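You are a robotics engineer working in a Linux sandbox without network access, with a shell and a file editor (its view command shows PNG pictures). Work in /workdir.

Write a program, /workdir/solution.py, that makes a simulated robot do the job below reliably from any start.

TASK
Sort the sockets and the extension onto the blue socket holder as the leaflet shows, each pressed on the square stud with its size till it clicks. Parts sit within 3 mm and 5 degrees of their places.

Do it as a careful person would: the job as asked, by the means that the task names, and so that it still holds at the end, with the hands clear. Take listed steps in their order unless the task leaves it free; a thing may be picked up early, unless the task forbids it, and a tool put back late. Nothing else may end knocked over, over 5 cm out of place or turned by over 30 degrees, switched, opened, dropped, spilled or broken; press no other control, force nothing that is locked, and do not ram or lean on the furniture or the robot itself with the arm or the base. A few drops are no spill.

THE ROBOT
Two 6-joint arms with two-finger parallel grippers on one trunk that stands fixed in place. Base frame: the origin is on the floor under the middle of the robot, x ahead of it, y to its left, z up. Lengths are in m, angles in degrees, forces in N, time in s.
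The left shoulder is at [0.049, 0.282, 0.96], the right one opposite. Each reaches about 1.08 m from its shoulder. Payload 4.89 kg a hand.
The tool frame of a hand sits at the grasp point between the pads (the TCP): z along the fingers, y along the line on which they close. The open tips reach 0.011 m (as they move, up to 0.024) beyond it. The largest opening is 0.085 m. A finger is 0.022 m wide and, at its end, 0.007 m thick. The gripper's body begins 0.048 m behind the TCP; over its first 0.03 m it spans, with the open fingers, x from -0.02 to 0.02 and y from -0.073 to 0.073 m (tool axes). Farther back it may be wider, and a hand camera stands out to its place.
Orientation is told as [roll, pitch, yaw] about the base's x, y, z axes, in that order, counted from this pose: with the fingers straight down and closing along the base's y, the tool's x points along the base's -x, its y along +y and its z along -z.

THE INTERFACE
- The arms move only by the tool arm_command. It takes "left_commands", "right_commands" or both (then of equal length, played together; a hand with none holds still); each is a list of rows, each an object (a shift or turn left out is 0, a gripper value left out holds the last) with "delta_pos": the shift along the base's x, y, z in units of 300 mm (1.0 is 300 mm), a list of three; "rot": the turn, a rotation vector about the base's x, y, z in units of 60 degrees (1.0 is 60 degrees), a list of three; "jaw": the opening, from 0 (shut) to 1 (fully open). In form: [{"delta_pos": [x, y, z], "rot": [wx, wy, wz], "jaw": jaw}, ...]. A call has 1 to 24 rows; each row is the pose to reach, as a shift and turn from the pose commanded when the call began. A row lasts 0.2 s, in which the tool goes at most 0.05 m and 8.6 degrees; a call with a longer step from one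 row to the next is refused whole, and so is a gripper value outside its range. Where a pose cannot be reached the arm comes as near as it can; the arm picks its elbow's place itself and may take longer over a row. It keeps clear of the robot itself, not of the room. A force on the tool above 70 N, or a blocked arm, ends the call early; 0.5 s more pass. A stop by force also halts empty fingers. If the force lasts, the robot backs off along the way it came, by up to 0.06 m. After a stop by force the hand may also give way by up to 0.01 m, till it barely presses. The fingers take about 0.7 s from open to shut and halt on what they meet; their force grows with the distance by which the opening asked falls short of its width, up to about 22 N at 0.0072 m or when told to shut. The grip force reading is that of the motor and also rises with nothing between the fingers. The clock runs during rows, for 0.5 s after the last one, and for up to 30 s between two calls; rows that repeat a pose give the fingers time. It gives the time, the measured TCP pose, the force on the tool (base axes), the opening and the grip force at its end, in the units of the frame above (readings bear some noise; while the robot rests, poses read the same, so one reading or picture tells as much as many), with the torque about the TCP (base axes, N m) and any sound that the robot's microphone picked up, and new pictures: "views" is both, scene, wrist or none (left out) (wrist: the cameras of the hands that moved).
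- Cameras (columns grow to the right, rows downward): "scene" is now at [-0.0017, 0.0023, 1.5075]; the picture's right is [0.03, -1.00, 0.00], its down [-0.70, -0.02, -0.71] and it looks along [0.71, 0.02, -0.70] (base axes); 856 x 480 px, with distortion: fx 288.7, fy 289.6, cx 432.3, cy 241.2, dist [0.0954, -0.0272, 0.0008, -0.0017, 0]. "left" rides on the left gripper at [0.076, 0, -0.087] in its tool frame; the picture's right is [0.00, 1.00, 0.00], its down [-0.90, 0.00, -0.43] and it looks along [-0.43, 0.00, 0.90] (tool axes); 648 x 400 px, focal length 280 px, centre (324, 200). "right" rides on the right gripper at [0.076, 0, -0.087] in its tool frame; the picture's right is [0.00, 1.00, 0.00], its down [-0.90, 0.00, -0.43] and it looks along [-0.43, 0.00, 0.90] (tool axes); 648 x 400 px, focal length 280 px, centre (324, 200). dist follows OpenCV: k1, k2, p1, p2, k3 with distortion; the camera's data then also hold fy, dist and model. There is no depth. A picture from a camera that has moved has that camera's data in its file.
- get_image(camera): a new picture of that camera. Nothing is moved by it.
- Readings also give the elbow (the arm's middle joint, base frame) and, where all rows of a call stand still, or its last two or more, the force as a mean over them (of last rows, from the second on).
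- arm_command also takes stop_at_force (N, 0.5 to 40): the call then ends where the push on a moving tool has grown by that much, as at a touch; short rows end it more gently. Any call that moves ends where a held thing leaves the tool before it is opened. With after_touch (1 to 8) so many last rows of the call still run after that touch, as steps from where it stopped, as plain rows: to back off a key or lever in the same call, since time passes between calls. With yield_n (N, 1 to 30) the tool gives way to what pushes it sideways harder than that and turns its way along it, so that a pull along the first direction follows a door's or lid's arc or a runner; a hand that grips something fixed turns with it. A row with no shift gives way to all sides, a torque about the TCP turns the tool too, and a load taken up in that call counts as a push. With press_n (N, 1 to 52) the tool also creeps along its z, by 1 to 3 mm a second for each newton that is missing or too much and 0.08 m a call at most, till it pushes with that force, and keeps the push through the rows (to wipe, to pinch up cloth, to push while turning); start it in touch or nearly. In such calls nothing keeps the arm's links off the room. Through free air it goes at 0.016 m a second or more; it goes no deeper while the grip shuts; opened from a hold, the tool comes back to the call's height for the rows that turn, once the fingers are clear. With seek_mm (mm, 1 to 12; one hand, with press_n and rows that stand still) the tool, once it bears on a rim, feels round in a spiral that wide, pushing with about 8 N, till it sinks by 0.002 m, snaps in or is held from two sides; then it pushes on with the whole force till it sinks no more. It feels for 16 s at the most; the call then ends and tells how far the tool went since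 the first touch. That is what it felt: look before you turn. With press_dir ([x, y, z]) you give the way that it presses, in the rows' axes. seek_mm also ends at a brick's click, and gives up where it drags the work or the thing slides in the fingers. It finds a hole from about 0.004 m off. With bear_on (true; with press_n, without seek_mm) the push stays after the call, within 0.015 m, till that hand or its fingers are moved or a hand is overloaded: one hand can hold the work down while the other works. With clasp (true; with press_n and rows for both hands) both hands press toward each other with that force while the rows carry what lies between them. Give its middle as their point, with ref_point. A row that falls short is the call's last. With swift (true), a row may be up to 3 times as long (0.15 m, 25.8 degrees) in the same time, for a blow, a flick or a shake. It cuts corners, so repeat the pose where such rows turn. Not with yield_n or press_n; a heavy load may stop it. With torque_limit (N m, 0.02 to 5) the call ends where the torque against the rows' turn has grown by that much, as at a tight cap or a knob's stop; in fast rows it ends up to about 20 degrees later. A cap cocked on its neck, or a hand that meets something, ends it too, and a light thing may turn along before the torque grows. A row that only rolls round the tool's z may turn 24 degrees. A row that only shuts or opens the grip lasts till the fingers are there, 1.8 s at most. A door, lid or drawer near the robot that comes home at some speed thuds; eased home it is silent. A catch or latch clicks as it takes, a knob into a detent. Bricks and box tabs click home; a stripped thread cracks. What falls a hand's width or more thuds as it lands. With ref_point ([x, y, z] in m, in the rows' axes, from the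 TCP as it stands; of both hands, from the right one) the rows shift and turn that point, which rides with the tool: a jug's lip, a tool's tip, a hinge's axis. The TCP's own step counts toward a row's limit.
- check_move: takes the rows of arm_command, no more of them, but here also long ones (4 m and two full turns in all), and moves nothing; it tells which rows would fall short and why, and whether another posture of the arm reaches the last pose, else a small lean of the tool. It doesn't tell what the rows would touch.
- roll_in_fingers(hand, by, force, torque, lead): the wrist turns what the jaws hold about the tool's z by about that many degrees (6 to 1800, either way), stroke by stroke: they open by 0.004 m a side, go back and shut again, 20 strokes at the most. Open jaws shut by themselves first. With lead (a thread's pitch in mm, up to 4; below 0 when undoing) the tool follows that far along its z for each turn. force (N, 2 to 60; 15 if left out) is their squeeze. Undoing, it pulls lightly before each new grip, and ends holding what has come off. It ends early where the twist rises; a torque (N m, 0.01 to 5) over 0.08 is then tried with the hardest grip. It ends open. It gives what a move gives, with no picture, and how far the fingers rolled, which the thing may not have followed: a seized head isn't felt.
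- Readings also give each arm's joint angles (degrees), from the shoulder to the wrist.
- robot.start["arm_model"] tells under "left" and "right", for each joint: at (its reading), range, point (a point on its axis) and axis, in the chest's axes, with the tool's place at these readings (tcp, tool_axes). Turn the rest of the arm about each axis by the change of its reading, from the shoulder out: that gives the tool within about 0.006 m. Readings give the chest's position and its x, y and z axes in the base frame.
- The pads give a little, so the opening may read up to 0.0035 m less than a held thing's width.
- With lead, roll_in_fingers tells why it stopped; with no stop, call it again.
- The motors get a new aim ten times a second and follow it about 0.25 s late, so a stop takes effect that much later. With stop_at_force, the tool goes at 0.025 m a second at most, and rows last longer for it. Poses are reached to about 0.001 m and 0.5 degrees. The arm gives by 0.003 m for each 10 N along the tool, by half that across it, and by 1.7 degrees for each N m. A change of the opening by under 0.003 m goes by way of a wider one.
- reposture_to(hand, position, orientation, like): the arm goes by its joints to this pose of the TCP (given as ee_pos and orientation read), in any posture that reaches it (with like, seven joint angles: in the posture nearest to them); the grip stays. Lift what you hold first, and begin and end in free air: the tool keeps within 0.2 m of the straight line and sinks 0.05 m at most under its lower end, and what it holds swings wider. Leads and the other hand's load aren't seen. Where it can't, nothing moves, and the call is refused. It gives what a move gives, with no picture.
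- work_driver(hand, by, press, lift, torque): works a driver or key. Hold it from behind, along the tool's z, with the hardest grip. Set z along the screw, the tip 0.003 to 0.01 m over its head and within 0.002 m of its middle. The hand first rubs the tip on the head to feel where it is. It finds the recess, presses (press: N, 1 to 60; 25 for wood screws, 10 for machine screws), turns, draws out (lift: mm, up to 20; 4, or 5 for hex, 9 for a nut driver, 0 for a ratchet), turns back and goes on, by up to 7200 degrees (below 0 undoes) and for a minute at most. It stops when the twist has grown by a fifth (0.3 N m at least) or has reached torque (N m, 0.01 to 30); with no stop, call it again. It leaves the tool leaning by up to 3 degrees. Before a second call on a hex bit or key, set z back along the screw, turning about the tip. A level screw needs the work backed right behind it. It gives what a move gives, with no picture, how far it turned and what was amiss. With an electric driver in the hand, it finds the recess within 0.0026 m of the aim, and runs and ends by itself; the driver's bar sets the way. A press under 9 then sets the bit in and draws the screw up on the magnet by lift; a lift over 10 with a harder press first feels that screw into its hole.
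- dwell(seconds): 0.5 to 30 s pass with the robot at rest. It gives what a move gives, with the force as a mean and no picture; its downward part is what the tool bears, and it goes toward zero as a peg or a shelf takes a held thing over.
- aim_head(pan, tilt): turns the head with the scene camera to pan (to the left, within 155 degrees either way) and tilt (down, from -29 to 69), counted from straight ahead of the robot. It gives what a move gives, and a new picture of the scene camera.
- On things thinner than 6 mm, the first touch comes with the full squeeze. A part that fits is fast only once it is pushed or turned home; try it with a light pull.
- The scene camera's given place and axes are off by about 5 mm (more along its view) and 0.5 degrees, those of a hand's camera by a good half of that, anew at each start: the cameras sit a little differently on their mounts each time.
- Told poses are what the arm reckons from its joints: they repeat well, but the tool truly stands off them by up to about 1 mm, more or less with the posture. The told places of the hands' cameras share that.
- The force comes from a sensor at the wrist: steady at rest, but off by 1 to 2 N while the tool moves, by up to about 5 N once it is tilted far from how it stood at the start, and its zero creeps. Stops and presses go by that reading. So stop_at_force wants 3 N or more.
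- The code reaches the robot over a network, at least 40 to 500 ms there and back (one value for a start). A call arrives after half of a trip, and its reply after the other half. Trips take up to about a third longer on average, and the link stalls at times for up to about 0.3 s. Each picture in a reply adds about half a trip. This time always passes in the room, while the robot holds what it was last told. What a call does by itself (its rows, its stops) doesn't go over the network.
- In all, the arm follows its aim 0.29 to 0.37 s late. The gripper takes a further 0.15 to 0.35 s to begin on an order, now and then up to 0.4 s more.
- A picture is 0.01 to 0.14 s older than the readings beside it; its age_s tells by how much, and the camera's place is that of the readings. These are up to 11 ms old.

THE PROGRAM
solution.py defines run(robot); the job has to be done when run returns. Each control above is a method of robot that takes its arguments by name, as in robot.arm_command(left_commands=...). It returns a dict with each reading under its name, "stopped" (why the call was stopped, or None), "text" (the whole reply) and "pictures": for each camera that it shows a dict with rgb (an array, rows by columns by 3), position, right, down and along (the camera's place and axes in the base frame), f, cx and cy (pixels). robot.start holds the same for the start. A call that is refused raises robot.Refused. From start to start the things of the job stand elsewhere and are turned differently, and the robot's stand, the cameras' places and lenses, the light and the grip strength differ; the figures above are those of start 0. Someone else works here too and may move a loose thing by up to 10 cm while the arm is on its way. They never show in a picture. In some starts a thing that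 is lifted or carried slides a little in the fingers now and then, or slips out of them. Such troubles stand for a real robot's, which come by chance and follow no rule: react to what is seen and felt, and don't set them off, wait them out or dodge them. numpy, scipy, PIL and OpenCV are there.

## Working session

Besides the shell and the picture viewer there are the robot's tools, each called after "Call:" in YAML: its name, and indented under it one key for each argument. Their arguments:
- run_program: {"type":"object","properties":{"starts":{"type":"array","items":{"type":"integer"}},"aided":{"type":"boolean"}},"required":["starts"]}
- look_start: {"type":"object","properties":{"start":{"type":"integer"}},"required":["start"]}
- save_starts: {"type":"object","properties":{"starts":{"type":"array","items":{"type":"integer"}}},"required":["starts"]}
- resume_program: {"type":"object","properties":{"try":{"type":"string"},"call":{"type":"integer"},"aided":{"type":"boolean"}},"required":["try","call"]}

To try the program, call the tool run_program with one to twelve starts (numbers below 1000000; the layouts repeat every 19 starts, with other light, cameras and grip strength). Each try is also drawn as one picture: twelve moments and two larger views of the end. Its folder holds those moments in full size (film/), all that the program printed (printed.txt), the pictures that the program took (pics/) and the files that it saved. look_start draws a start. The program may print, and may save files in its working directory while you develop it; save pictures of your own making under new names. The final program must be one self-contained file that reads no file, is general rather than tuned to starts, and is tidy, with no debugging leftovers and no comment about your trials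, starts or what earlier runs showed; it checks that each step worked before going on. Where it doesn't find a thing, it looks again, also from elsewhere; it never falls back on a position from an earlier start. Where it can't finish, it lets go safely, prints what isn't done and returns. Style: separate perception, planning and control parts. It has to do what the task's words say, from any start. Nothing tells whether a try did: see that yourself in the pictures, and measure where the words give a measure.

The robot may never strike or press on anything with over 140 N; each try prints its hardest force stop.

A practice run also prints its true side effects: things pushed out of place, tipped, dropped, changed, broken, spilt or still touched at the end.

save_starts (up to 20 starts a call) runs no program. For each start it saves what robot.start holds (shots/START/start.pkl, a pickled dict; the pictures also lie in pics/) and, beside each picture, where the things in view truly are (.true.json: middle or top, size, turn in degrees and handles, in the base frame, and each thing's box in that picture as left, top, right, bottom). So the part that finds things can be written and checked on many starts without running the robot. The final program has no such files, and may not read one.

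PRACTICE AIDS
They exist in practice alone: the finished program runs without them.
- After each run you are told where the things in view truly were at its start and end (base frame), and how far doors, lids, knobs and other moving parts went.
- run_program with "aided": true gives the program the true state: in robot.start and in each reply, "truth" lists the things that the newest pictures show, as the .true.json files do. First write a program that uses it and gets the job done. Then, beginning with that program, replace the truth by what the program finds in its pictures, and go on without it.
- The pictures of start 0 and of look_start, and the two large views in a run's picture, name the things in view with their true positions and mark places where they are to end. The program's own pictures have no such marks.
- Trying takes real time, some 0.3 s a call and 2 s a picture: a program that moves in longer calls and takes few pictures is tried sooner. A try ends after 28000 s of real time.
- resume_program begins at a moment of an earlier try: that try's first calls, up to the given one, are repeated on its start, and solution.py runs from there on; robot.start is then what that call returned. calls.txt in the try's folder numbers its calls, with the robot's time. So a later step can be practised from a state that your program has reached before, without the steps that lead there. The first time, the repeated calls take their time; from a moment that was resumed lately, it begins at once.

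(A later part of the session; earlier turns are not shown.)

View /workdir/pics/a.png

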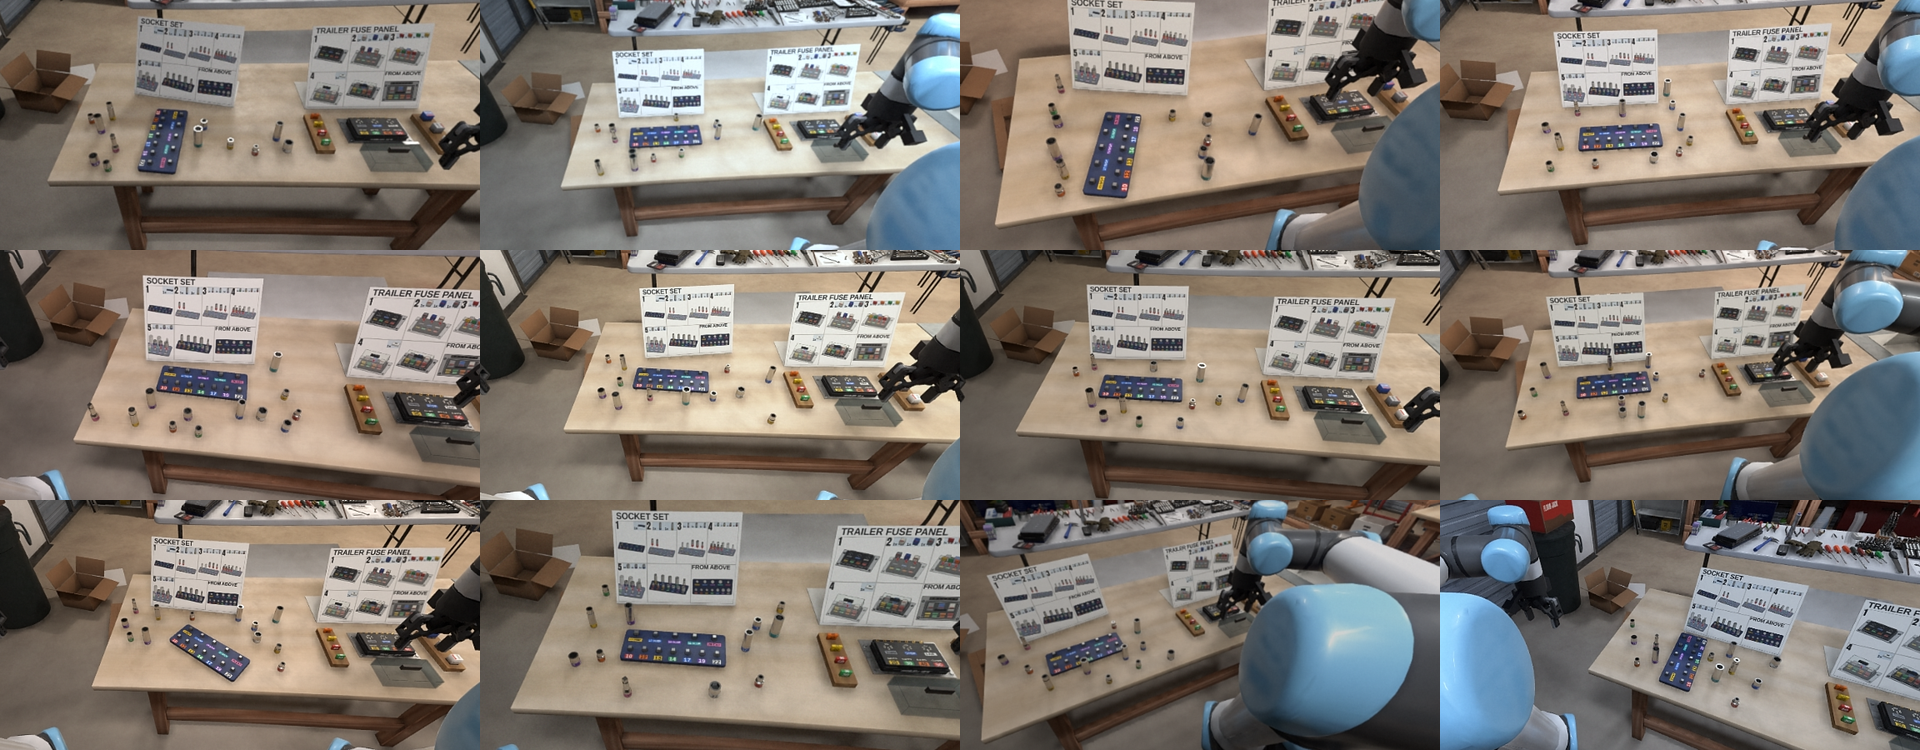

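View /workdir/pics/b.png

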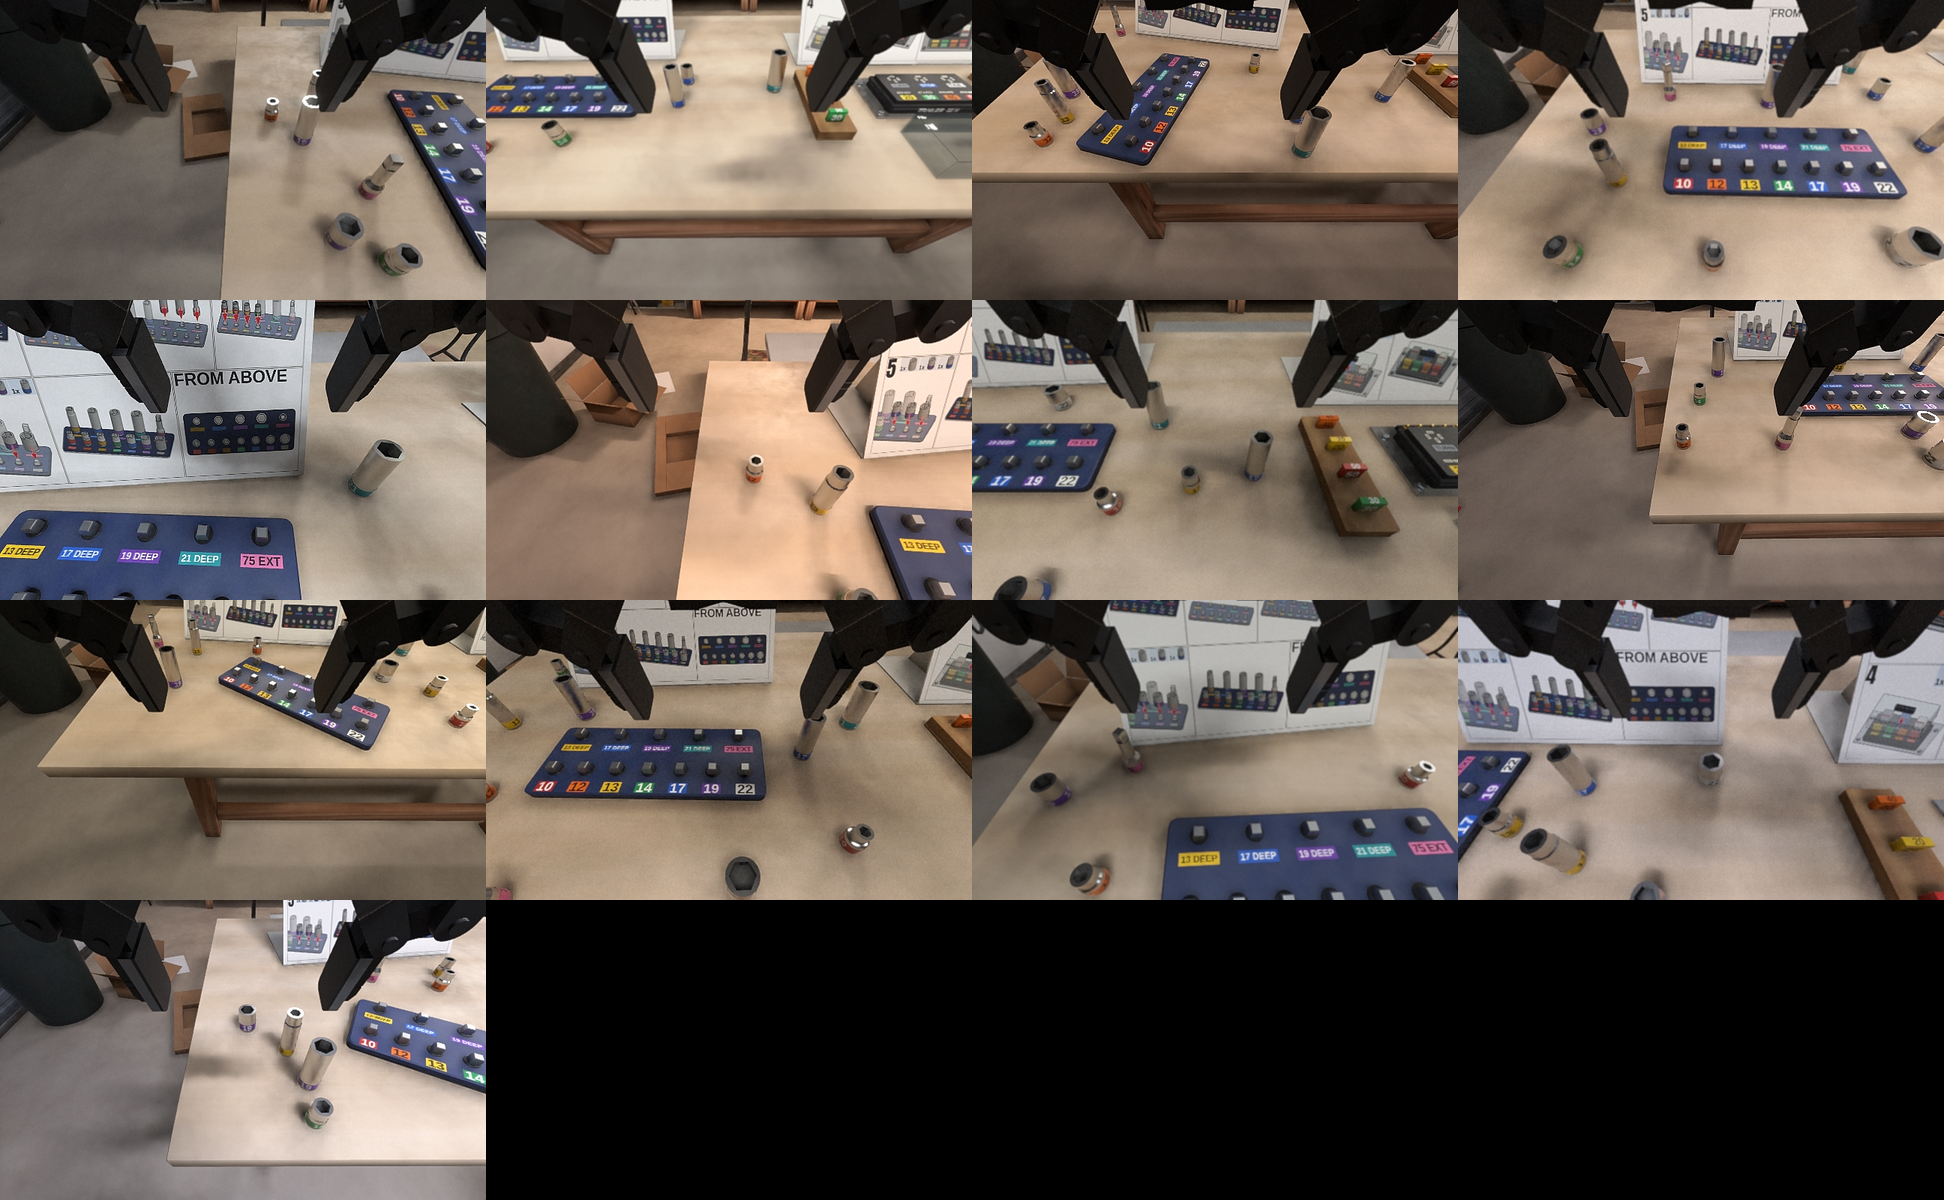

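```bash
cd /workdir && ls -la . src runs && cat src/10_things.py src/50_arm.py
```

```text
.:
total 80
drwxr-xr-x  7 agent agent  4096 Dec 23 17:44 .
drwxr-xr-x 22 root  root   4096 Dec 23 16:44 ..
-rw-r--r--  1 agent agent  1425 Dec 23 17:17 base.py
-rw-r--r--  1 agent agent   568 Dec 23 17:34 calL4.npy
-rw-r--r--  1 agent agent   864 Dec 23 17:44 ds.py
-rw-r--r--  1 agent agent  4055 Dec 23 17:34 fit0.py
-rw-r--r--  1 agent agent   754 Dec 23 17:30 hand.py
-rw-r--r--  1 agent agent  1313 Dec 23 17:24 look4.py
-rw-r--r--  1 agent agent   612 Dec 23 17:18 mont.py
drwxr-xr-x  2 agent agent  4096 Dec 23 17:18 pics
-rw-r--r--  1 agent agent   999 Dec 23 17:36 prof.py
drwxr-xr-x 22 agent agent  4096 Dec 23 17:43 runs
drwxr-xr-x 21 agent agent  4096 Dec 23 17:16 shots
-rw-r--r--  1 agent agent 11860 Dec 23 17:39 solution.py
drwxr-xr-x  2 agent agent  4096 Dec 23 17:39 src
drwxr-xr-x  3 agent agent  4096 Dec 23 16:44 start0
-rw-r--r--  1 agent agent   533 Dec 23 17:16 summ.py
-rw-r--r--  1 agent agent  1003 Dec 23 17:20 tl.py

runs:
total 88
drwxr-xr-x 22 agent agent 4096 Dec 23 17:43 .
drwxr-xr-x  7 agent agent 4096 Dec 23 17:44 ..
drwxr-xr-x  3 agent agent 4096 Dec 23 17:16 002_start1
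drwxr-xr-x  4 agent agent 4096 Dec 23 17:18 003_start4
drwxr-xr-x  4 agent agent 4096 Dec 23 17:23 004_start4
drwxr-xr-x  4 agent agent 4096 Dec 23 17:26 005_start4
drwxr-xr-x  4 agent agent 4096 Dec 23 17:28 006_start4
drwxr-xr-x  4 agent agent 4096 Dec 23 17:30 007_start4
drwxr-xr-x  4 agent agent 4096 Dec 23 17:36 008_start4
drwxr-xr-x  4 agent agent 4096 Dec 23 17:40 009_start19
drwxr-xr-x  4 agent agent 4096 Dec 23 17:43 010_start20
drwxr-xr-x  4 agent agent 4096 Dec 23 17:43 010_start21
drwxr-xr-x  4 agent agent 4096 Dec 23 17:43 010_start22
drwxr-xr-x  4 agent agent 4096 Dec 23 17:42 010_start23
drwxr-xr-x  4 agent agent 4096 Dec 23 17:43 010_start24
drwxr-xr-x  4 agent agent 4096 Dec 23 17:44 010_start25
drwxr-xr-x  4 agent agent 4096 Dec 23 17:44 010_start26
drwxr-xr-x  4 agent agent 4096 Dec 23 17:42 010_start27
drwxr-xr-x  4 agent agent 4096 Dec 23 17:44 010_start28
drwxr-xr-x  4 agent agent 4096 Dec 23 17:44 010_start29
drwxr-xr-x  4 agent agent 4096 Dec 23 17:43 010_start30
drwxr-xr-x  4 agent agent 4096 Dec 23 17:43 010_start31

src:
total 20
drwxr-xr-x 2 agent agent 4096 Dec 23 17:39 .
drwxr-xr-x 7 agent agent 4096 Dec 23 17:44 ..
-rw-r--r-- 1 agent agent 6786 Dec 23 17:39 10_things.py
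-rw-r--r-- 1 agent agent 3701 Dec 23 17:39 50_arm.py
"""Sort the sockets and the extension onto the blue socket holder, in the leaflet's order.

The file has five parts: what is known about the things, perception, planning, control
and the job itself. Lengths are in metres, angles in degrees, forces in newtons.
"""
from dataclasses import dataclass, field, replace

import cv2
import numpy as np
from scipy.ndimage import gaussian_filter1d
from scipy.optimize import least_squares
from scipy.spatial.transform import Rotation

UP = np.array([0.0, 0.0, 1.0])
SIDES = ("left", "right")


# ======================================================================================
# The things and the hand
# ======================================================================================

COLOURS = {
    "red": (185, 40, 40), "orange": (230, 105, 35), "yellow": (235, 190, 35),
    "green": (55, 155, 75), "blue": (50, 95, 200), "purple": (120, 60, 165),
    "white": (235, 235, 235), "teal": (35, 145, 145), "pink": (225, 110, 165),
    "plate": (50, 60, 100), "bench": (195, 170, 140),
}


@dataclass(frozen=True)
class Kind:
    """One part of the set, with its stud's place on the holder."""
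    name: str
    colour: str
    height: float
    radius: float
    top_radius: float
    shoulder: float      # height at which the radius steps down to top_radius
    flats: float         # width of the hexagon, or of the extension's square
    stud: tuple
    tips: tuple          # heights over the foot at which the fingertips may hold it

    @property
    def corners(self):
        return 4 if self.name == "extension" else 6

    def width_at(self, tip):
        return 2 * (self.radius if tip < self.shoulder else self.top_radius)


def short_socket(size, colour, radius, top_radius, place):
    tips = (0.009, 0.024) if top_radius < radius else (0.012, 0.022)
    return Kind(f"socket {size}", colour, 0.038, radius, top_radius, 0.023, size / 1000,
                (0.044 * place, -0.025), tips)


def deep_socket(size, colour, radius, top_radius, place):
    return Kind(f"deep socket {size}", colour, 0.077, radius, top_radius, 0.061, size / 1000,
                (0.062 * place, 0.040), (0.036,))


LEAFLET_ORDER = (
    deep_socket(13, "yellow", 0.0113, 0.0100, -2),
    deep_socket(17, "blue", 0.0123, 0.0123, -1),
    deep_socket(19, "purple", 0.0138, 0.0138, 0),
    deep_socket(21, "teal", 0.0148, 0.0148, 1),
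    Kind("extension", "pink", 0.075, 0.0113, 0.0080, 0.030, 0.0120, (0.124, 0.040), (0.036,)),
    short_socket(10, "red", 0.0113, 0.0080, -3),
    short_socket(12, "orange", 0.0113, 0.0095, -2),
    short_socket(13, "yellow", 0.0113, 0.0100, -1),
    short_socket(14, "green", 0.0113, 0.0105, 0),
    short_socket(17, "blue", 0.0123, 0.0123, 1),
    short_socket(19, "purple", 0.0138, 0.0138, 2),
    short_socket(22, "white", 0.0158, 0.0158, 3),
)
BAND = (0.003, 0.017)            # the colour band's lower and upper edge over a part's foot
TALLEST = 0.077

HOLDER_SIZE = (0.320, 0.124)
PLATE_TOP = 0.0142               # heights over the bench
SEAT = 0.0162
STUD_TOP = 0.0267
STUD_TIP = 0.010                 # width of a stud's tapered end

LEAFLET_SIZE = (0.185, 0.420, 0.265)     # depth, width and height of a leaning leaflet
BENCH_HEIGHTS = (0.68, 0.80)
WORK_AREA = ((0.35, 1.15), (-0.65, 0.65))

CAMERA_IN_TOOL = np.array([0.076, 0.0, -0.087])
CAMERA_AXES_IN_TOOL = np.array([[0.0, 1.0, 0.0], [-0.9026, 0.0, -0.4305], [-0.4305, 0.0, 0.9026]])
FULL_OPENING = 0.085
FINGERS_DOWN = np.diag([-1.0, 1.0, -1.0])


def spin(angle):
    """The rotation about the vertical."""
    c, s = np.cos(np.radians(angle)), np.sin(np.radians(angle))
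    return np.array([[c, -s, 0.0], [s, c, 0.0], [0.0, 0.0, 1.0]])


def wrap(angle, period=360.0):
    return (angle + period / 2) % period - period / 2


def unit(vectors):
    return vectors / np.linalg.norm(vectors, axis=-1, keepdims=True)


def spokes(angles):
    """Level unit vectors at these headings."""
    a = np.radians(angles)
    return np.stack([np.cos(a), np.sin(a), np.zeros_like(a)], -1)


def heading(vector):
    return np.degrees(np.arctan2(vector[..., 1], vector[..., 0]))


@dataclass
class Frame:
    """Something that stands on the bench: the middle of its foot and its heading."""
    foot: np.ndarray
    yaw: float = 0.0

    def points(self, local):
        return self.foot + np.asarray(local) @ spin(self.yaw).T

    def local(self, points):
        return (np.asarray(points) - self.foot) @ spin(self.yaw)


@dataclass
class Pose:
    """A pose of the tool: it leans forward by tilt, about the line on which it closes."""
    at: np.ndarray
    yaw: float = 0.0
    tilt: float = 0.0

    @property
    def axes(self):
        c, s = np.cos(np.radians(self.tilt)), np.sin(np.radians(self.tilt))
        return spin(self.yaw) @ np.array([[c, 0.0, -s], [0.0, 1.0, 0.0], [s, 0.0, c]]) @ FINGERS_DOWN

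    def shifted(self, shift):
        return replace(self, at=self.at + shift)

    def at_height(self, z):
        return self.shifted((z - self.at[2]) * UP)

    def toward(self, other, share):
        return Pose(self.at + share * (other.at - self.at), self.yaw + share * (other.yaw - self.yaw),
                    self.tilt + share * (other.tilt - self.tilt))


def tip_reach(opening):
    """How far the fingertips reach beyond the TCP."""
    return np.sqrt(0.057 ** 2 - (opening / 2 - 0.0055) ** 2) - 0.0324


def hand_blocks(opening):
    """The hand as blocks in the tool frame, each an array of 2 x 2 x 2 corners."""
    def block(half_x, near, far, x=0.0):
        return np.array([[[(x + sx * half_x, y, end[2]) for y in end[:2]] for end in (near, far)]
                         for sx in (-1, 1)])

    s, tip = opening / 2, tip_reach(opening)
    elbow, elbow_z = 0.066 + 0.1 * opening, -0.062 - 0.28 * opening
    finger = [
        block(0.011, (s, s + 0.0075, tip), (s, s + 0.0075, tip - 0.038)),
        block(0.009, (s + 0.007, s + 0.013, tip - 0.006), (s + 0.007, s + 0.014, tip - 0.042)),
        block(0.014, (s + 0.002, s + 0.031, tip - 0.041), (s + 0.002, s + 0.036, tip - 0.054)),
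        block(0.014, (s + 0.018, s + 0.033, tip - 0.046), (elbow - 0.016, elbow, elbow_z)),
        block(0.020, (s + 0.001, s + 0.015, tip - 0.040), (0.006, 0.020, -0.078)),
        block(0.011, (0.030, elbow, elbow_z + 0.008), (0.030, elbow, elbow_z - 0.010)),
    ]
    body = [
        block(0.016, (-0.024, 0.024, -0.047), (-0.042, 0.042, -0.075)),
        block(0.020, (-0.042, 0.042, -0.075), (-0.040, 0.040, -0.100)),
        block(0.039, (-0.039, 0.039, -0.100), (-0.039, 0.039, -0.200)),
        block(0.012, (-0.021, 0.021, -0.081), (-0.021, 0.021, -0.117), x=-0.043),
        block(0.017, (-0.022, 0.022, -0.080), (-0.022, 0.022, -0.114), x=0.083),
    ]
    return finger + [b * (1, -1, 1) for b in finger] + body


# ======================================================================================
# Control
# ======================================================================================

class Arm:
    """One arm: keeps the commanded pose and turns paths into rows."""
    ROW_STEP, ROW_TURN, MOST_ROWS = 0.040, 8.0, 24

    def __init__(self, robot, side):
        self.robot, self.side = robot, side
        self.reply = robot.start
        self.opening = FULL_OPENING
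        self.pose = Pose(np.zeros(3))
        self.pose = self.measured_pose()

    def reading(self, name):
        return np.array(self.reply[f"{self.side}_{name}"], float)

    @property
    def width(self):
        return float(self.reading("gripper_width"))

    @property
    def axes(self):
        turn = Rotation.from_euler("xyz", self.reading("orientation"), degrees=True)
        return turn.as_matrix() @ FINGERS_DOWN

    def measured_pose(self):
        axes = self.axes
        yaw = self.pose.yaw + wrap(heading(axes[:, 1]) - 90 - self.pose.yaw)
        return Pose(self.reading("ee_pos"), yaw, np.degrees(np.arctan2(axes[:, 2] @ spokes(yaw), -axes[2, 2])))

    def send(self, poses, **options):
        """Play these poses as one call; tell whether it ran to its end."""
        rows = [{"delta_pos": ((p.at - self.pose.at) / 0.3).tolist(),
                 "rot": (Rotation.from_matrix(p.axes @ self.pose.axes.T).as_rotvec(degrees=True) / 60).tolist(),
                 "jaw": float(self.opening / FULL_OPENING)} for p in poses]
        self.reply = self.robot.arm_command(**{f"{self.side}_commands": rows}, **options)
        self.pose = poses[-1]
        return not self.reply["stopped"]

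    def rows_along(self, path, step):
        """Poses for the rows along a path, eased at both ends of each leg."""
        poses, last = [], self.pose
        for goal in path:
            turn = np.hypot(goal.yaw - last.yaw, goal.tilt - last.tilt)
            span = max(np.linalg.norm(goal.at - last.at) / step, turn / self.ROW_TURN)
            if span > 1e-3:
                speeds = np.array([0.5] + [1.0] * int(np.ceil(span - 1)) + [0.5])
                poses += [last.toward(goal, share) for share in np.cumsum(speeds) / speeds.sum()]
            last = goal
        return poses + [last]

    def move(self, *path, step=ROW_STEP):
        """Follow a path through free air; tell whether the tool got there."""
        poses = self.rows_along(path, step)
        while poses:
            count = min(len(poses), self.MOST_ROWS)
            while abs(poses[count - 1].yaw - self.pose.yaw) > 160:
                count -= 1
            if not self.send(poses[:count]):
                break
            poses = poses[count:]
        real = self.measured_pose()
        arrived = not poses and np.linalg.norm(real.at - self.pose.at) < 0.003 and abs(real.yaw - self.pose.yaw) < 2
        if not arrived:
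            self.pose = real
        return arrived

    def set_opening(self, opening):
        self.opening = opening
        self.send([self.pose] * 2)

    def lower(self, z, force, step=0.002):
        """Go straight down to this height or till the push has grown by force; tell whether it touched."""
        goal = self.pose.at_height(z)
        count = int(np.clip(np.ceil((self.pose.at[2] - z) / step), 1, self.MOST_ROWS))
        free = self.send([self.pose.toward(goal, (i + 1) / count) for i in range(count)], stop_at_force=force)
        if not free:
            self.pose = goal.at_height(self.reading("ee_pos")[2])
        return not free

    def picture(self):
        self.reply = {**self.reply, **self.robot.get_image(camera=self.side)}
        return self.reply["pictures"][self.side]
```

```bash
cd /workdir && cat fit0.py ds.py tl.py mont.py solution.py
```

```text
from tl import *
import glob
from scipy.optimize import least_squares
from scipy.spatial.transform import Rotation as Rot
from scipy.ndimage import map_coordinates, gaussian_filter1d
def corr(c,m):
    R=np.array([c['right'],c['down'],c['along']]); U,_,Vt=np.linalg.svd(R); R=U@Vt
    R2=Rot.from_rotvec(m[3:]).as_matrix()@R
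    return dict(c,position=c['position']+R.T@m[:3],right=R2[0],down=R2[1],along=R2[2])
def samp(img,q):
    q=np.asarray(q,np.float32); s=q.shape[:-1]; q=q.reshape(-1,1,2) if q.ndim!=3 else q
    return cv2.remap(img,q[...,0]-.5,q[...,1]-.5,cv2.INTER_CUBIC).reshape(s+(-1,))
def rect_pts(u,v,w,h,z,n=4):
    P=[];T=[]
    for t in np.linspace(-.35,.35,n):
        P+= [(u+t*w,v+h/2,z),(u+t*w,v-h/2,z),(u+w/2,v+t*h,z),(u-w/2,v+t*h,z)]
        T+= [(0,1,0),(0,-1,0),(1,0,0),(-1,0,0)]
    return P,T
def model(g):
    P=[];N=[];K=[]
    for i in range(7):
        p,n=rect_pts((i-3)*g[11],g[0],g[1],g[2],0);P+=p;N+=n;K+=[0]*len(p)
    for i in range(5):
        p,n=rect_pts((i-2)*g[6],g[3],g[4],g[5],0);P+=p;N+=n;K+=[0]*len(p)
    for i in range(7):
        p,n=rect_pts((i-3)*g[11],g[7],g[9],g[9],g[10],3);P+=p;N+=n;K+=[1]*len(p)
    for i in range(5):
        p,n=rect_pts((i-2)*g[6],g[8],g[9],g[9],g[10],3);P+=p;N+=n;K+=[1]*len(p)
    p,n=rect_pts(0,0,g[12],g[13],-.001,14);P+=p;N+=n;K+=[2]*len(p)
    return np.array(P),np.array(N,float),np.array(K)
def place(P,h,vec=False):
    return P@Rot.from_euler('z',h[3]).as_matrix().T+(0 if vec else h[:3])
def measure(c,P,N,K,reach):
    q=proj(c,P); T=np.cross(N,[0,0,1.]); t=proj(c,P+T*1e-4)-q; n=np.stack([t[:,1],-t[:,0]],1); n/=np.linalg.norm(n,axis=1)[:,None]
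    n*=np.sign(((proj(c,P+N*1e-4)-q)*n).sum(1))[:,None]
    s=np.arange(-reach,reach+.01,.25)
    S=samp(c['rgb'].astype(np.float32),q[:,None]+s[None,:,None]*n[:,None])
    G=np.linalg.norm(gaussian_filter1d(S,2,axis=1,order=1,mode='nearest'),axis=2)
    pk=np.zeros(G.shape,bool); pk[:,1:-1]=(G[:,1:-1]>=G[:,:-2])&(G[:,1:-1]>G[:,2:])&(G[:,1:-1]>.4*G.max(1)[:,None])
    k=np.where(K==0,len(s)-1-pk[:,::-1].argmax(1),G.argmax(1)); ok=(k>0)&(k<len(s)-1)&(G.max(1)>2)&(q[:,0]>5)&(q[:,0]<643)&(q[:,1]>5)&(q[:,1]<240)
    k=np.clip(k,1,len(s)-2); i=np.arange(len(k)); a,b,d=G[i,k-1],G[i,k],G[i,k+1]
    off=s[k]+.25*.5*(a-d)/np.minimum(a-2*b+d,-1e-6)
    ok&=~((K==2)&(((c['position']-P)*N).sum(1)>-0.02))
    return q+off[:,None]*n,n,ok
if __name__=='__main__':
    F=[f for f in sorted(glob.glob('runs/004_start4/pics/*left.png'))][1:6]+[f'runs/003_start4/pics/{n}_left.png' for n in ['013','014','015','017','011']]
    C=[load(f) for f in F]
    x=np.r_[.0038,-.0007,0,.001,.005,.003,.6946,.047,.754,np.radians(-92.4), -.051,.0248,.0156,.0165,.042,.0123,.062,-.0246,.0405,.010,.013,.044,.316,.124,0.]
    x=np.r_[x,np.zeros(3*len(C))]
    for reach in (4,3,2,2,2,2):
        M=[]
        for j,c in enumerate(C):
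            P,N,K=model(x[10:24]);c=corr(c,x[:6]);c['position']=c['position']+x[25+3*j:28+3*j]
            M.append(measure(c,place(P,x[6:10]),place(N,x[6:10],1),K,reach))
        def res(x):
            P,N,K=model(x[10:24]);W=place(P,x[6:10]);r=[]
            for j,(c,(q,n,ok)) in enumerate(zip(C,M)):
                c=corr(c,x[:6]);c['position']=c['position']+x[25+3*j:28+3*j]
                r.append((((proj(c,W)-q)*n).sum(1)+x[24]*(K==0))[ok])
            return np.r_[np.concatenate(r),x[:3]/.003*.3,x[25:]/.0003*.3]
        s=least_squares(res,x,loss='soft_l1',f_scale=.3,x_scale='jac');x=s.x
        print(np.median(abs(s.fun)),len(s.fun))
    np.set_printoptions(suppress=True,precision=2,linewidth=150)
    print('cam',x[:3]*1e3,np.degrees(x[3:6]),'holder',x[6:9]*1e3,np.degrees(x[9]));print(x[10:24]*1e3,x[24]);print(x[25:].reshape(-1,3).T*1e3)
    np.save('calL4.npy',x)
    c=corr(C[6],x[:6]); c['position']+=x[25+18:28+18];P,N,K=model(x[10:24]);q=proj(c,place(P,x[6:10]))
    im=cv2.resize(c['rgb'],None,fx=4,fy=4,interpolation=cv2.INTER_CUBIC)
    for p in q: cv2.circle(im,tuple((p*4).astype(int)),1,(0,255,0),-1)
    Image.fromarray(im[400:1000,900:2200][::-1,::-1]).save('pics/a.png')
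import pickle,glob,json,numpy as np
NAMES=['socket 10','socket 12','socket 13','socket 14','socket 17','socket 19','socket 22','deep socket 13','deep socket 17','deep socket 19','deep socket 21','extension']
def layout(s):
    """true places of a layout: name -> (x,y,yaw), holder"""
    best=None
    for c in ['scene','left','right']:
        T=json.load(open(f'shots/{s%19}/pics/000_{c}.true.json'))['things']
        P=[t for t in T if 'banded' in t['name']]
        if len(P)==12:
            H=[t for t in T if t['name']=='socket holder'][0]
            return {n:(*t['centre'][:2],t['yaw']) for n,t in zip(NAMES,P)},(*H['centre'][:2],H['yaw'])
    raise Exception(s)
def logs():
    for f in sorted(glob.glob('runs/009_start*/log.pkl')+glob.glob('runs/01[01]_start*/log.pkl')):
        yield int(f.split('start')[1].split('/')[0]),pickle.load(open(f,'rb'))
import json, numpy as np, cv2
from PIL import Image
def load(f):
    f=f[:-4] if f.endswith('.png') else f
    d=json.load(open(f+'.json'))
    for k in ('position','right','down','along'): d[k]=np.array(d[k])
    d['rgb']=np.array(Image.open(f+'.png').convert('RGB'))
    return d
def proj(c,P):
    Q=(np.asarray(P)-c['position'])@np.array([c['right'],c['down'],c['along']]).T
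    x=Q[...,0]/Q[...,2]; y=Q[...,1]/Q[...,2]
    if 'dist' in c:
        k1,k2,p1,p2,k3=c['dist']; r=x*x+y*y; g=1+k1*r+k2*r*r
        x,y=x*g+2*p1*x*y+p2*(r+2*x*x), y*g+p1*(r+2*y*y)+2*p2*x*y
    return np.stack([c['f']*x+c['cx'],c.get('fy',c['f'])*y+c['cy']],-1)
def rect(c,ctr,yaw,z,w,h,res):
    u=(np.arange(int(w/res))+.5)*res-w/2; v=h/2-(np.arange(int(h/res))+.5)*res
    U,V=np.meshgrid(u,v); a=np.radians(yaw)
    P=np.stack([ctr[0]+U*np.cos(a)-V*np.sin(a),ctr[1]+U*np.sin(a)+V*np.cos(a),np.full_like(U,z)],-1)
    q=proj(c,P).astype(np.float32)
    return cv2.remap(c['rgb'],q[...,0]-.5,q[...,1]-.5,cv2.INTER_CUBIC)
import sys
from PIL import Image, ImageDraw
def mont(files,out,cols=2,scale=1.5,rot=True,crop=None):
    ims=[]
    for f in files:
        im=Image.open(f).convert('RGB')
        if crop: im=im.crop(crop)
        if rot: im=im.rotate(180)
        im=im.resize((int(im.width*scale),int(im.height*scale)),Image.LANCZOS)
        ImageDraw.Draw(im).text((3,3),f[-22:],fill=(255,255,0))
        ims.append(im)
    w=max(i.width for i in ims);h=max(i.height for i in ims)
    W=Image.new('RGB',(w*cols,h*((len(ims)+cols-1)//cols)))
    for i,im in enumerate(ims): W.paste(im,((i%cols)*w,(i//cols)*h))
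    W.save(out)
"""Sort the sockets and the extension onto the blue socket holder, in the leaflet's order.

The file has five parts: what is known about the things, perception, planning, control
and the job itself. Lengths are in metres, angles in degrees, forces in newtons.
"""
from dataclasses import dataclass, field, replace

import cv2
import numpy as np
from scipy.ndimage import gaussian_filter1d
from scipy.optimize import least_squares
from scipy.spatial.transform import Rotation

UP = np.array([0.0, 0.0, 1.0])
SIDES = ("left", "right")


# ======================================================================================
# The things and the hand
# ======================================================================================

COLOURS = {
    "red": (185, 40, 40), "orange": (230, 105, 35), "yellow": (235, 190, 35),
    "green": (55, 155, 75), "blue": (50, 95, 200), "purple": (120, 60, 165),
    "white": (235, 235, 235), "teal": (35, 145, 145), "pink": (225, 110, 165),
    "plate": (50, 60, 100), "bench": (195, 170, 140),
}


@dataclass(frozen=True)
class Kind:
    """One part of the set, with its stud's place on the holder."""
    name: str
    colour: str
    height: float
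    radius: float
    top_radius: float
    shoulder: float      # height at which the radius steps down to top_radius
    flats: float         # width of the hexagon, or of the extension's square
    stud: tuple
    tips: tuple          # heights over the foot at which the fingertips may hold it

    @property
    def corners(self):
        return 4 if self.name == "extension" else 6

    def width_at(self, tip):
        return 2 * (self.radius if tip < self.shoulder else self.top_radius)


def short_socket(size, colour, radius, top_radius, place):
    tips = (0.009, 0.024) if top_radius < radius else (0.012, 0.022)
    return Kind(f"socket {size}", colour, 0.038, radius, top_radius, 0.023, size / 1000,
                (0.044 * place, -0.025), tips)


def deep_socket(size, colour, radius, top_radius, place):
    return Kind(f"deep socket {size}", colour, 0.077, radius, top_radius, 0.061, size / 1000,
                (0.062 * place, 0.040), (0.036,))


LEAFLET_ORDER = (
    deep_socket(13, "yellow", 0.0113, 0.0100, -2),
    deep_socket(17, "blue", 0.0123, 0.0123, -1),
    deep_socket(19, "purple", 0.0138, 0.0138, 0),
    deep_socket(21, "teal", 0.0148, 0.0148, 1),
    Kind("extension", "pink", 0.075, 0.0113, 0.0080, 0.030, 0.0120, (0.124, 0.040), (0.036,)),
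    short_socket(10, "red", 0.0113, 0.0080, -3),
    short_socket(12, "orange", 0.0113, 0.0095, -2),
    short_socket(13, "yellow", 0.0113, 0.0100, -1),
    short_socket(14, "green", 0.0113, 0.0105, 0),
    short_socket(17, "blue", 0.0123, 0.0123, 1),
    short_socket(19, "purple", 0.0138, 0.0138, 2),
    short_socket(22, "white", 0.0158, 0.0158, 3),
)
BAND = (0.003, 0.017)            # the colour band's lower and upper edge over a part's foot
TALLEST = 0.077

HOLDER_SIZE = (0.320, 0.124)
PLATE_TOP = 0.0142               # heights over the bench
SEAT = 0.0162
STUD_TOP = 0.0267
STUD_TIP = 0.010                 # width of a stud's tapered end

LEAFLET_SIZE = (0.185, 0.420, 0.265)     # depth, width and height of a leaning leaflet
BENCH_HEIGHTS = (0.68, 0.80)
WORK_AREA = ((0.35, 1.15), (-0.65, 0.65))

CAMERA_IN_TOOL = np.array([0.076, 0.0, -0.087])
CAMERA_AXES_IN_TOOL = np.array([[0.0, 1.0, 0.0], [-0.9026, 0.0, -0.4305], [-0.4305, 0.0, 0.9026]])
FULL_OPENING = 0.085
FINGERS_DOWN = np.diag([-1.0, 1.0, -1.0])


def spin(angle):
    """The rotation about the vertical."""
    c, s = np.cos(np.radians(angle)), np.sin(np.radians(angle))
    return np.array([[c, -s, 0.0], [s, c, 0.0], [0.0, 0.0, 1.0]])


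def wrap(angle, period=360.0):
    return (angle + period / 2) % period - period / 2


def unit(vectors):
    return vectors / np.linalg.norm(vectors, axis=-1, keepdims=True)


def spokes(angles):
    """Level unit vectors at these headings."""
    a = np.radians(angles)
    return np.stack([np.cos(a), np.sin(a), np.zeros_like(a)], -1)


def heading(vector):
    return np.degrees(np.arctan2(vector[..., 1], vector[..., 0]))


@dataclass
class Frame:
    """Something that stands on the bench: the middle of its foot and its heading."""
    foot: np.ndarray
    yaw: float = 0.0

    def points(self, local):
        return self.foot + np.asarray(local) @ spin(self.yaw).T

    def local(self, points):
        return (np.asarray(points) - self.foot) @ spin(self.yaw)


@dataclass
class Pose:
    """A pose of the tool: it leans forward by tilt, about the line on which it closes."""
    at: np.ndarray
    yaw: float = 0.0
    tilt: float = 0.0

    @property
    def axes(self):
        c, s = np.cos(np.radians(self.tilt)), np.sin(np.radians(self.tilt))
        return spin(self.yaw) @ np.array([[c, 0.0, -s], [0.0, 1.0, 0.0], [s, 0.0, c]]) @ FINGERS_DOWN

    def shifted(self, shift):
        return replace(self, at=self.at + shift)

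    def at_height(self, z):
        return self.shifted((z - self.at[2]) * UP)

    def toward(self, other, share):
        return Pose(self.at + share * (other.at - self.at), self.yaw + share * (other.yaw - self.yaw),
                    self.tilt + share * (other.tilt - self.tilt))


def tip_reach(opening):
    """How far the fingertips reach beyond the TCP."""
    return np.sqrt(0.057 ** 2 - (opening / 2 - 0.0055) ** 2) - 0.0324


def hand_blocks(opening):
    """The hand as blocks in the tool frame, each an array of 2 x 2 x 2 corners."""
    def block(half_x, near, far, x=0.0):
        return np.array([[[(x + sx * half_x, y, end[2]) for y in end[:2]] for end in (near, far)]
                         for sx in (-1, 1)])

    s, tip = opening / 2, tip_reach(opening)
    elbow, elbow_z = 0.066 + 0.1 * opening, -0.062 - 0.28 * opening
    finger = [
        block(0.011, (s, s + 0.0075, tip), (s, s + 0.0075, tip - 0.038)),
        block(0.009, (s + 0.007, s + 0.013, tip - 0.006), (s + 0.007, s + 0.014, tip - 0.042)),
        block(0.014, (s + 0.002, s + 0.031, tip - 0.041), (s + 0.002, s + 0.036, tip - 0.054)),
        block(0.014, (s + 0.018, s + 0.033, tip - 0.046), (elbow - 0.016, elbow, elbow_z)),
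        block(0.020, (s + 0.001, s + 0.015, tip - 0.040), (0.006, 0.020, -0.078)),
        block(0.011, (0.030, elbow, elbow_z + 0.008), (0.030, elbow, elbow_z - 0.010)),
    ]
    body = [
        block(0.016, (-0.024, 0.024, -0.047), (-0.042, 0.042, -0.075)),
        block(0.020, (-0.042, 0.042, -0.075), (-0.040, 0.040, -0.100)),
        block(0.039, (-0.039, 0.039, -0.100), (-0.039, 0.039, -0.200)),
        block(0.012, (-0.021, 0.021, -0.081), (-0.021, 0.021, -0.117), x=-0.043),
        block(0.017, (-0.022, 0.022, -0.080), (-0.022, 0.022, -0.114), x=0.083),
    ]
    return finger + [b * (1, -1, 1) for b in finger] + body


# ======================================================================================
# Control
# ======================================================================================

class Arm:
    """One arm: keeps the commanded pose and turns paths into rows."""
    ROW_STEP, ROW_TURN, MOST_ROWS = 0.040, 8.0, 24

    def __init__(self, robot, side):
        self.robot, self.side = robot, side
        self.reply = robot.start
        self.opening = FULL_OPENING
        self.pose = Pose(np.zeros(3))
        self.pose = self.measured_pose()

    def reading(self, name):
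        return np.array(self.reply[f"{self.side}_{name}"], float)

    @property
    def width(self):
        return float(self.reading("gripper_width"))

    @property
    def axes(self):
        turn = Rotation.from_euler("xyz", self.reading("orientation"), degrees=True)
        return turn.as_matrix() @ FINGERS_DOWN

    def measured_pose(self):
        axes = self.axes
        yaw = self.pose.yaw + wrap(heading(axes[:, 1]) - 90 - self.pose.yaw)
        return Pose(self.reading("ee_pos"), yaw, np.degrees(np.arctan2(axes[:, 2] @ spokes(yaw), -axes[2, 2])))

    def send(self, poses, **options):
        """Play these poses as one call; tell whether it ran to its end."""
        rows = [{"delta_pos": ((p.at - self.pose.at) / 0.3).tolist(),
                 "rot": (Rotation.from_matrix(p.axes @ self.pose.axes.T).as_rotvec(degrees=True) / 60).tolist(),
                 "jaw": float(self.opening / FULL_OPENING)} for p in poses]
        self.reply = self.robot.arm_command(**{f"{self.side}_commands": rows}, **options)
        self.pose = poses[-1]
        return not self.reply["stopped"]

    def rows_along(self, path, step):
        """Poses for the rows along a path, eased at both ends of each leg."""
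        poses, last = [], self.pose
        for goal in path:
            turn = np.hypot(goal.yaw - last.yaw, goal.tilt - last.tilt)
            span = max(np.linalg.norm(goal.at - last.at) / step, turn / self.ROW_TURN)
            if span > 1e-3:
                speeds = np.array([0.5] + [1.0] * int(np.ceil(span - 1)) + [0.5])
                poses += [last.toward(goal, share) for share in np.cumsum(speeds) / speeds.sum()]
            last = goal
        return poses + [last]

    def move(self, *path, step=ROW_STEP):
        """Follow a path through free air; tell whether the tool got there."""
        poses = self.rows_along(path, step)
        while poses:
            count = min(len(poses), self.MOST_ROWS)
            while abs(poses[count - 1].yaw - self.pose.yaw) > 160:
                count -= 1
            if not self.send(poses[:count]):
                break
            poses = poses[count:]
        real = self.measured_pose()
        arrived = not poses and np.linalg.norm(real.at - self.pose.at) < 0.003 and abs(real.yaw - self.pose.yaw) < 2
        if not arrived:
            self.pose = real
        return arrived

    def set_opening(self, opening):
        self.opening = opening
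        self.send([self.pose] * 2)

    def lower(self, z, force, step=0.002):
        """Go straight down to this height or till the push has grown by force; tell whether it touched."""
        goal = self.pose.at_height(z)
        count = int(np.clip(np.ceil((self.pose.at[2] - z) / step), 1, self.MOST_ROWS))
        free = self.send([self.pose.toward(goal, (i + 1) / count) for i in range(count)], stop_at_force=force)
        if not free:
            self.pose = goal.at_height(self.reading("ee_pos")[2])
        return not free

    def picture(self):
        self.reply = {**self.reply, **self.robot.get_image(camera=self.side)}
        return self.reply["pictures"][self.side]


import pickle
def run(robot):
    A={s:Arm(robot,s) for s in SIDES}
    T=robot.start['truth']; H=[t for t in T if t['name']=='socket holder'][0]['centre']
    log={'start':robot.start,'views':[]}
    park={'left':Pose(np.array([.42,.52,1.05])),'right':Pose(np.array([.42,-.52,1.05]))}
    for s in SIDES: A[s].move(park[s])
    log['scene']=robot.get_image(camera='scene')
    print(log['scene'].keys())
    rng=np.random.default_rng(int(H[0]*1e4))
    for s,sg in (('left',1),('right',-1)):
        a=A[s]; base=np.array([.06,.42*sg,0])
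        def look(p,tag):
            ok=a.move(p); a.picture(); log['views'].append((tag,s,ok,a.reply))
        for dy,xs in ((.33,(-.26,-.1,.05)),(.11,(.05,-.1,-.26))):
            for dx in xs: look(Pose(np.array([H[0]+dx,H[1]+sg*dy,.93]),0,15),'survey')
        c=np.array([H[0],H[1],.875]); d=(c-base)*[1,1,0]; r=np.linalg.norm(d); c=c-d/r*max(0,r-.86)
        for yaw in (-60,0,60): look(Pose(c.copy(),yaw,0),'calib')
        P=[t for t in T if 'banded' in t['name'] and (t['centre'][1]-H[1])*sg>0 and t['centre'][0]<H[0]+.06 and np.linalg.norm((np.array(t['centre'])-base)[:2])<.87]
        a.opening=.046
        for t in P[:3]:
            look(Pose(np.array([*t['centre'][:2],.86]),rng.uniform(-70,70),0),'hover')
        a.opening=.085
        a.move(a.pose.at_height(.95),park[s])
    pickle.dump(log,open('log.pkl','wb'))
```

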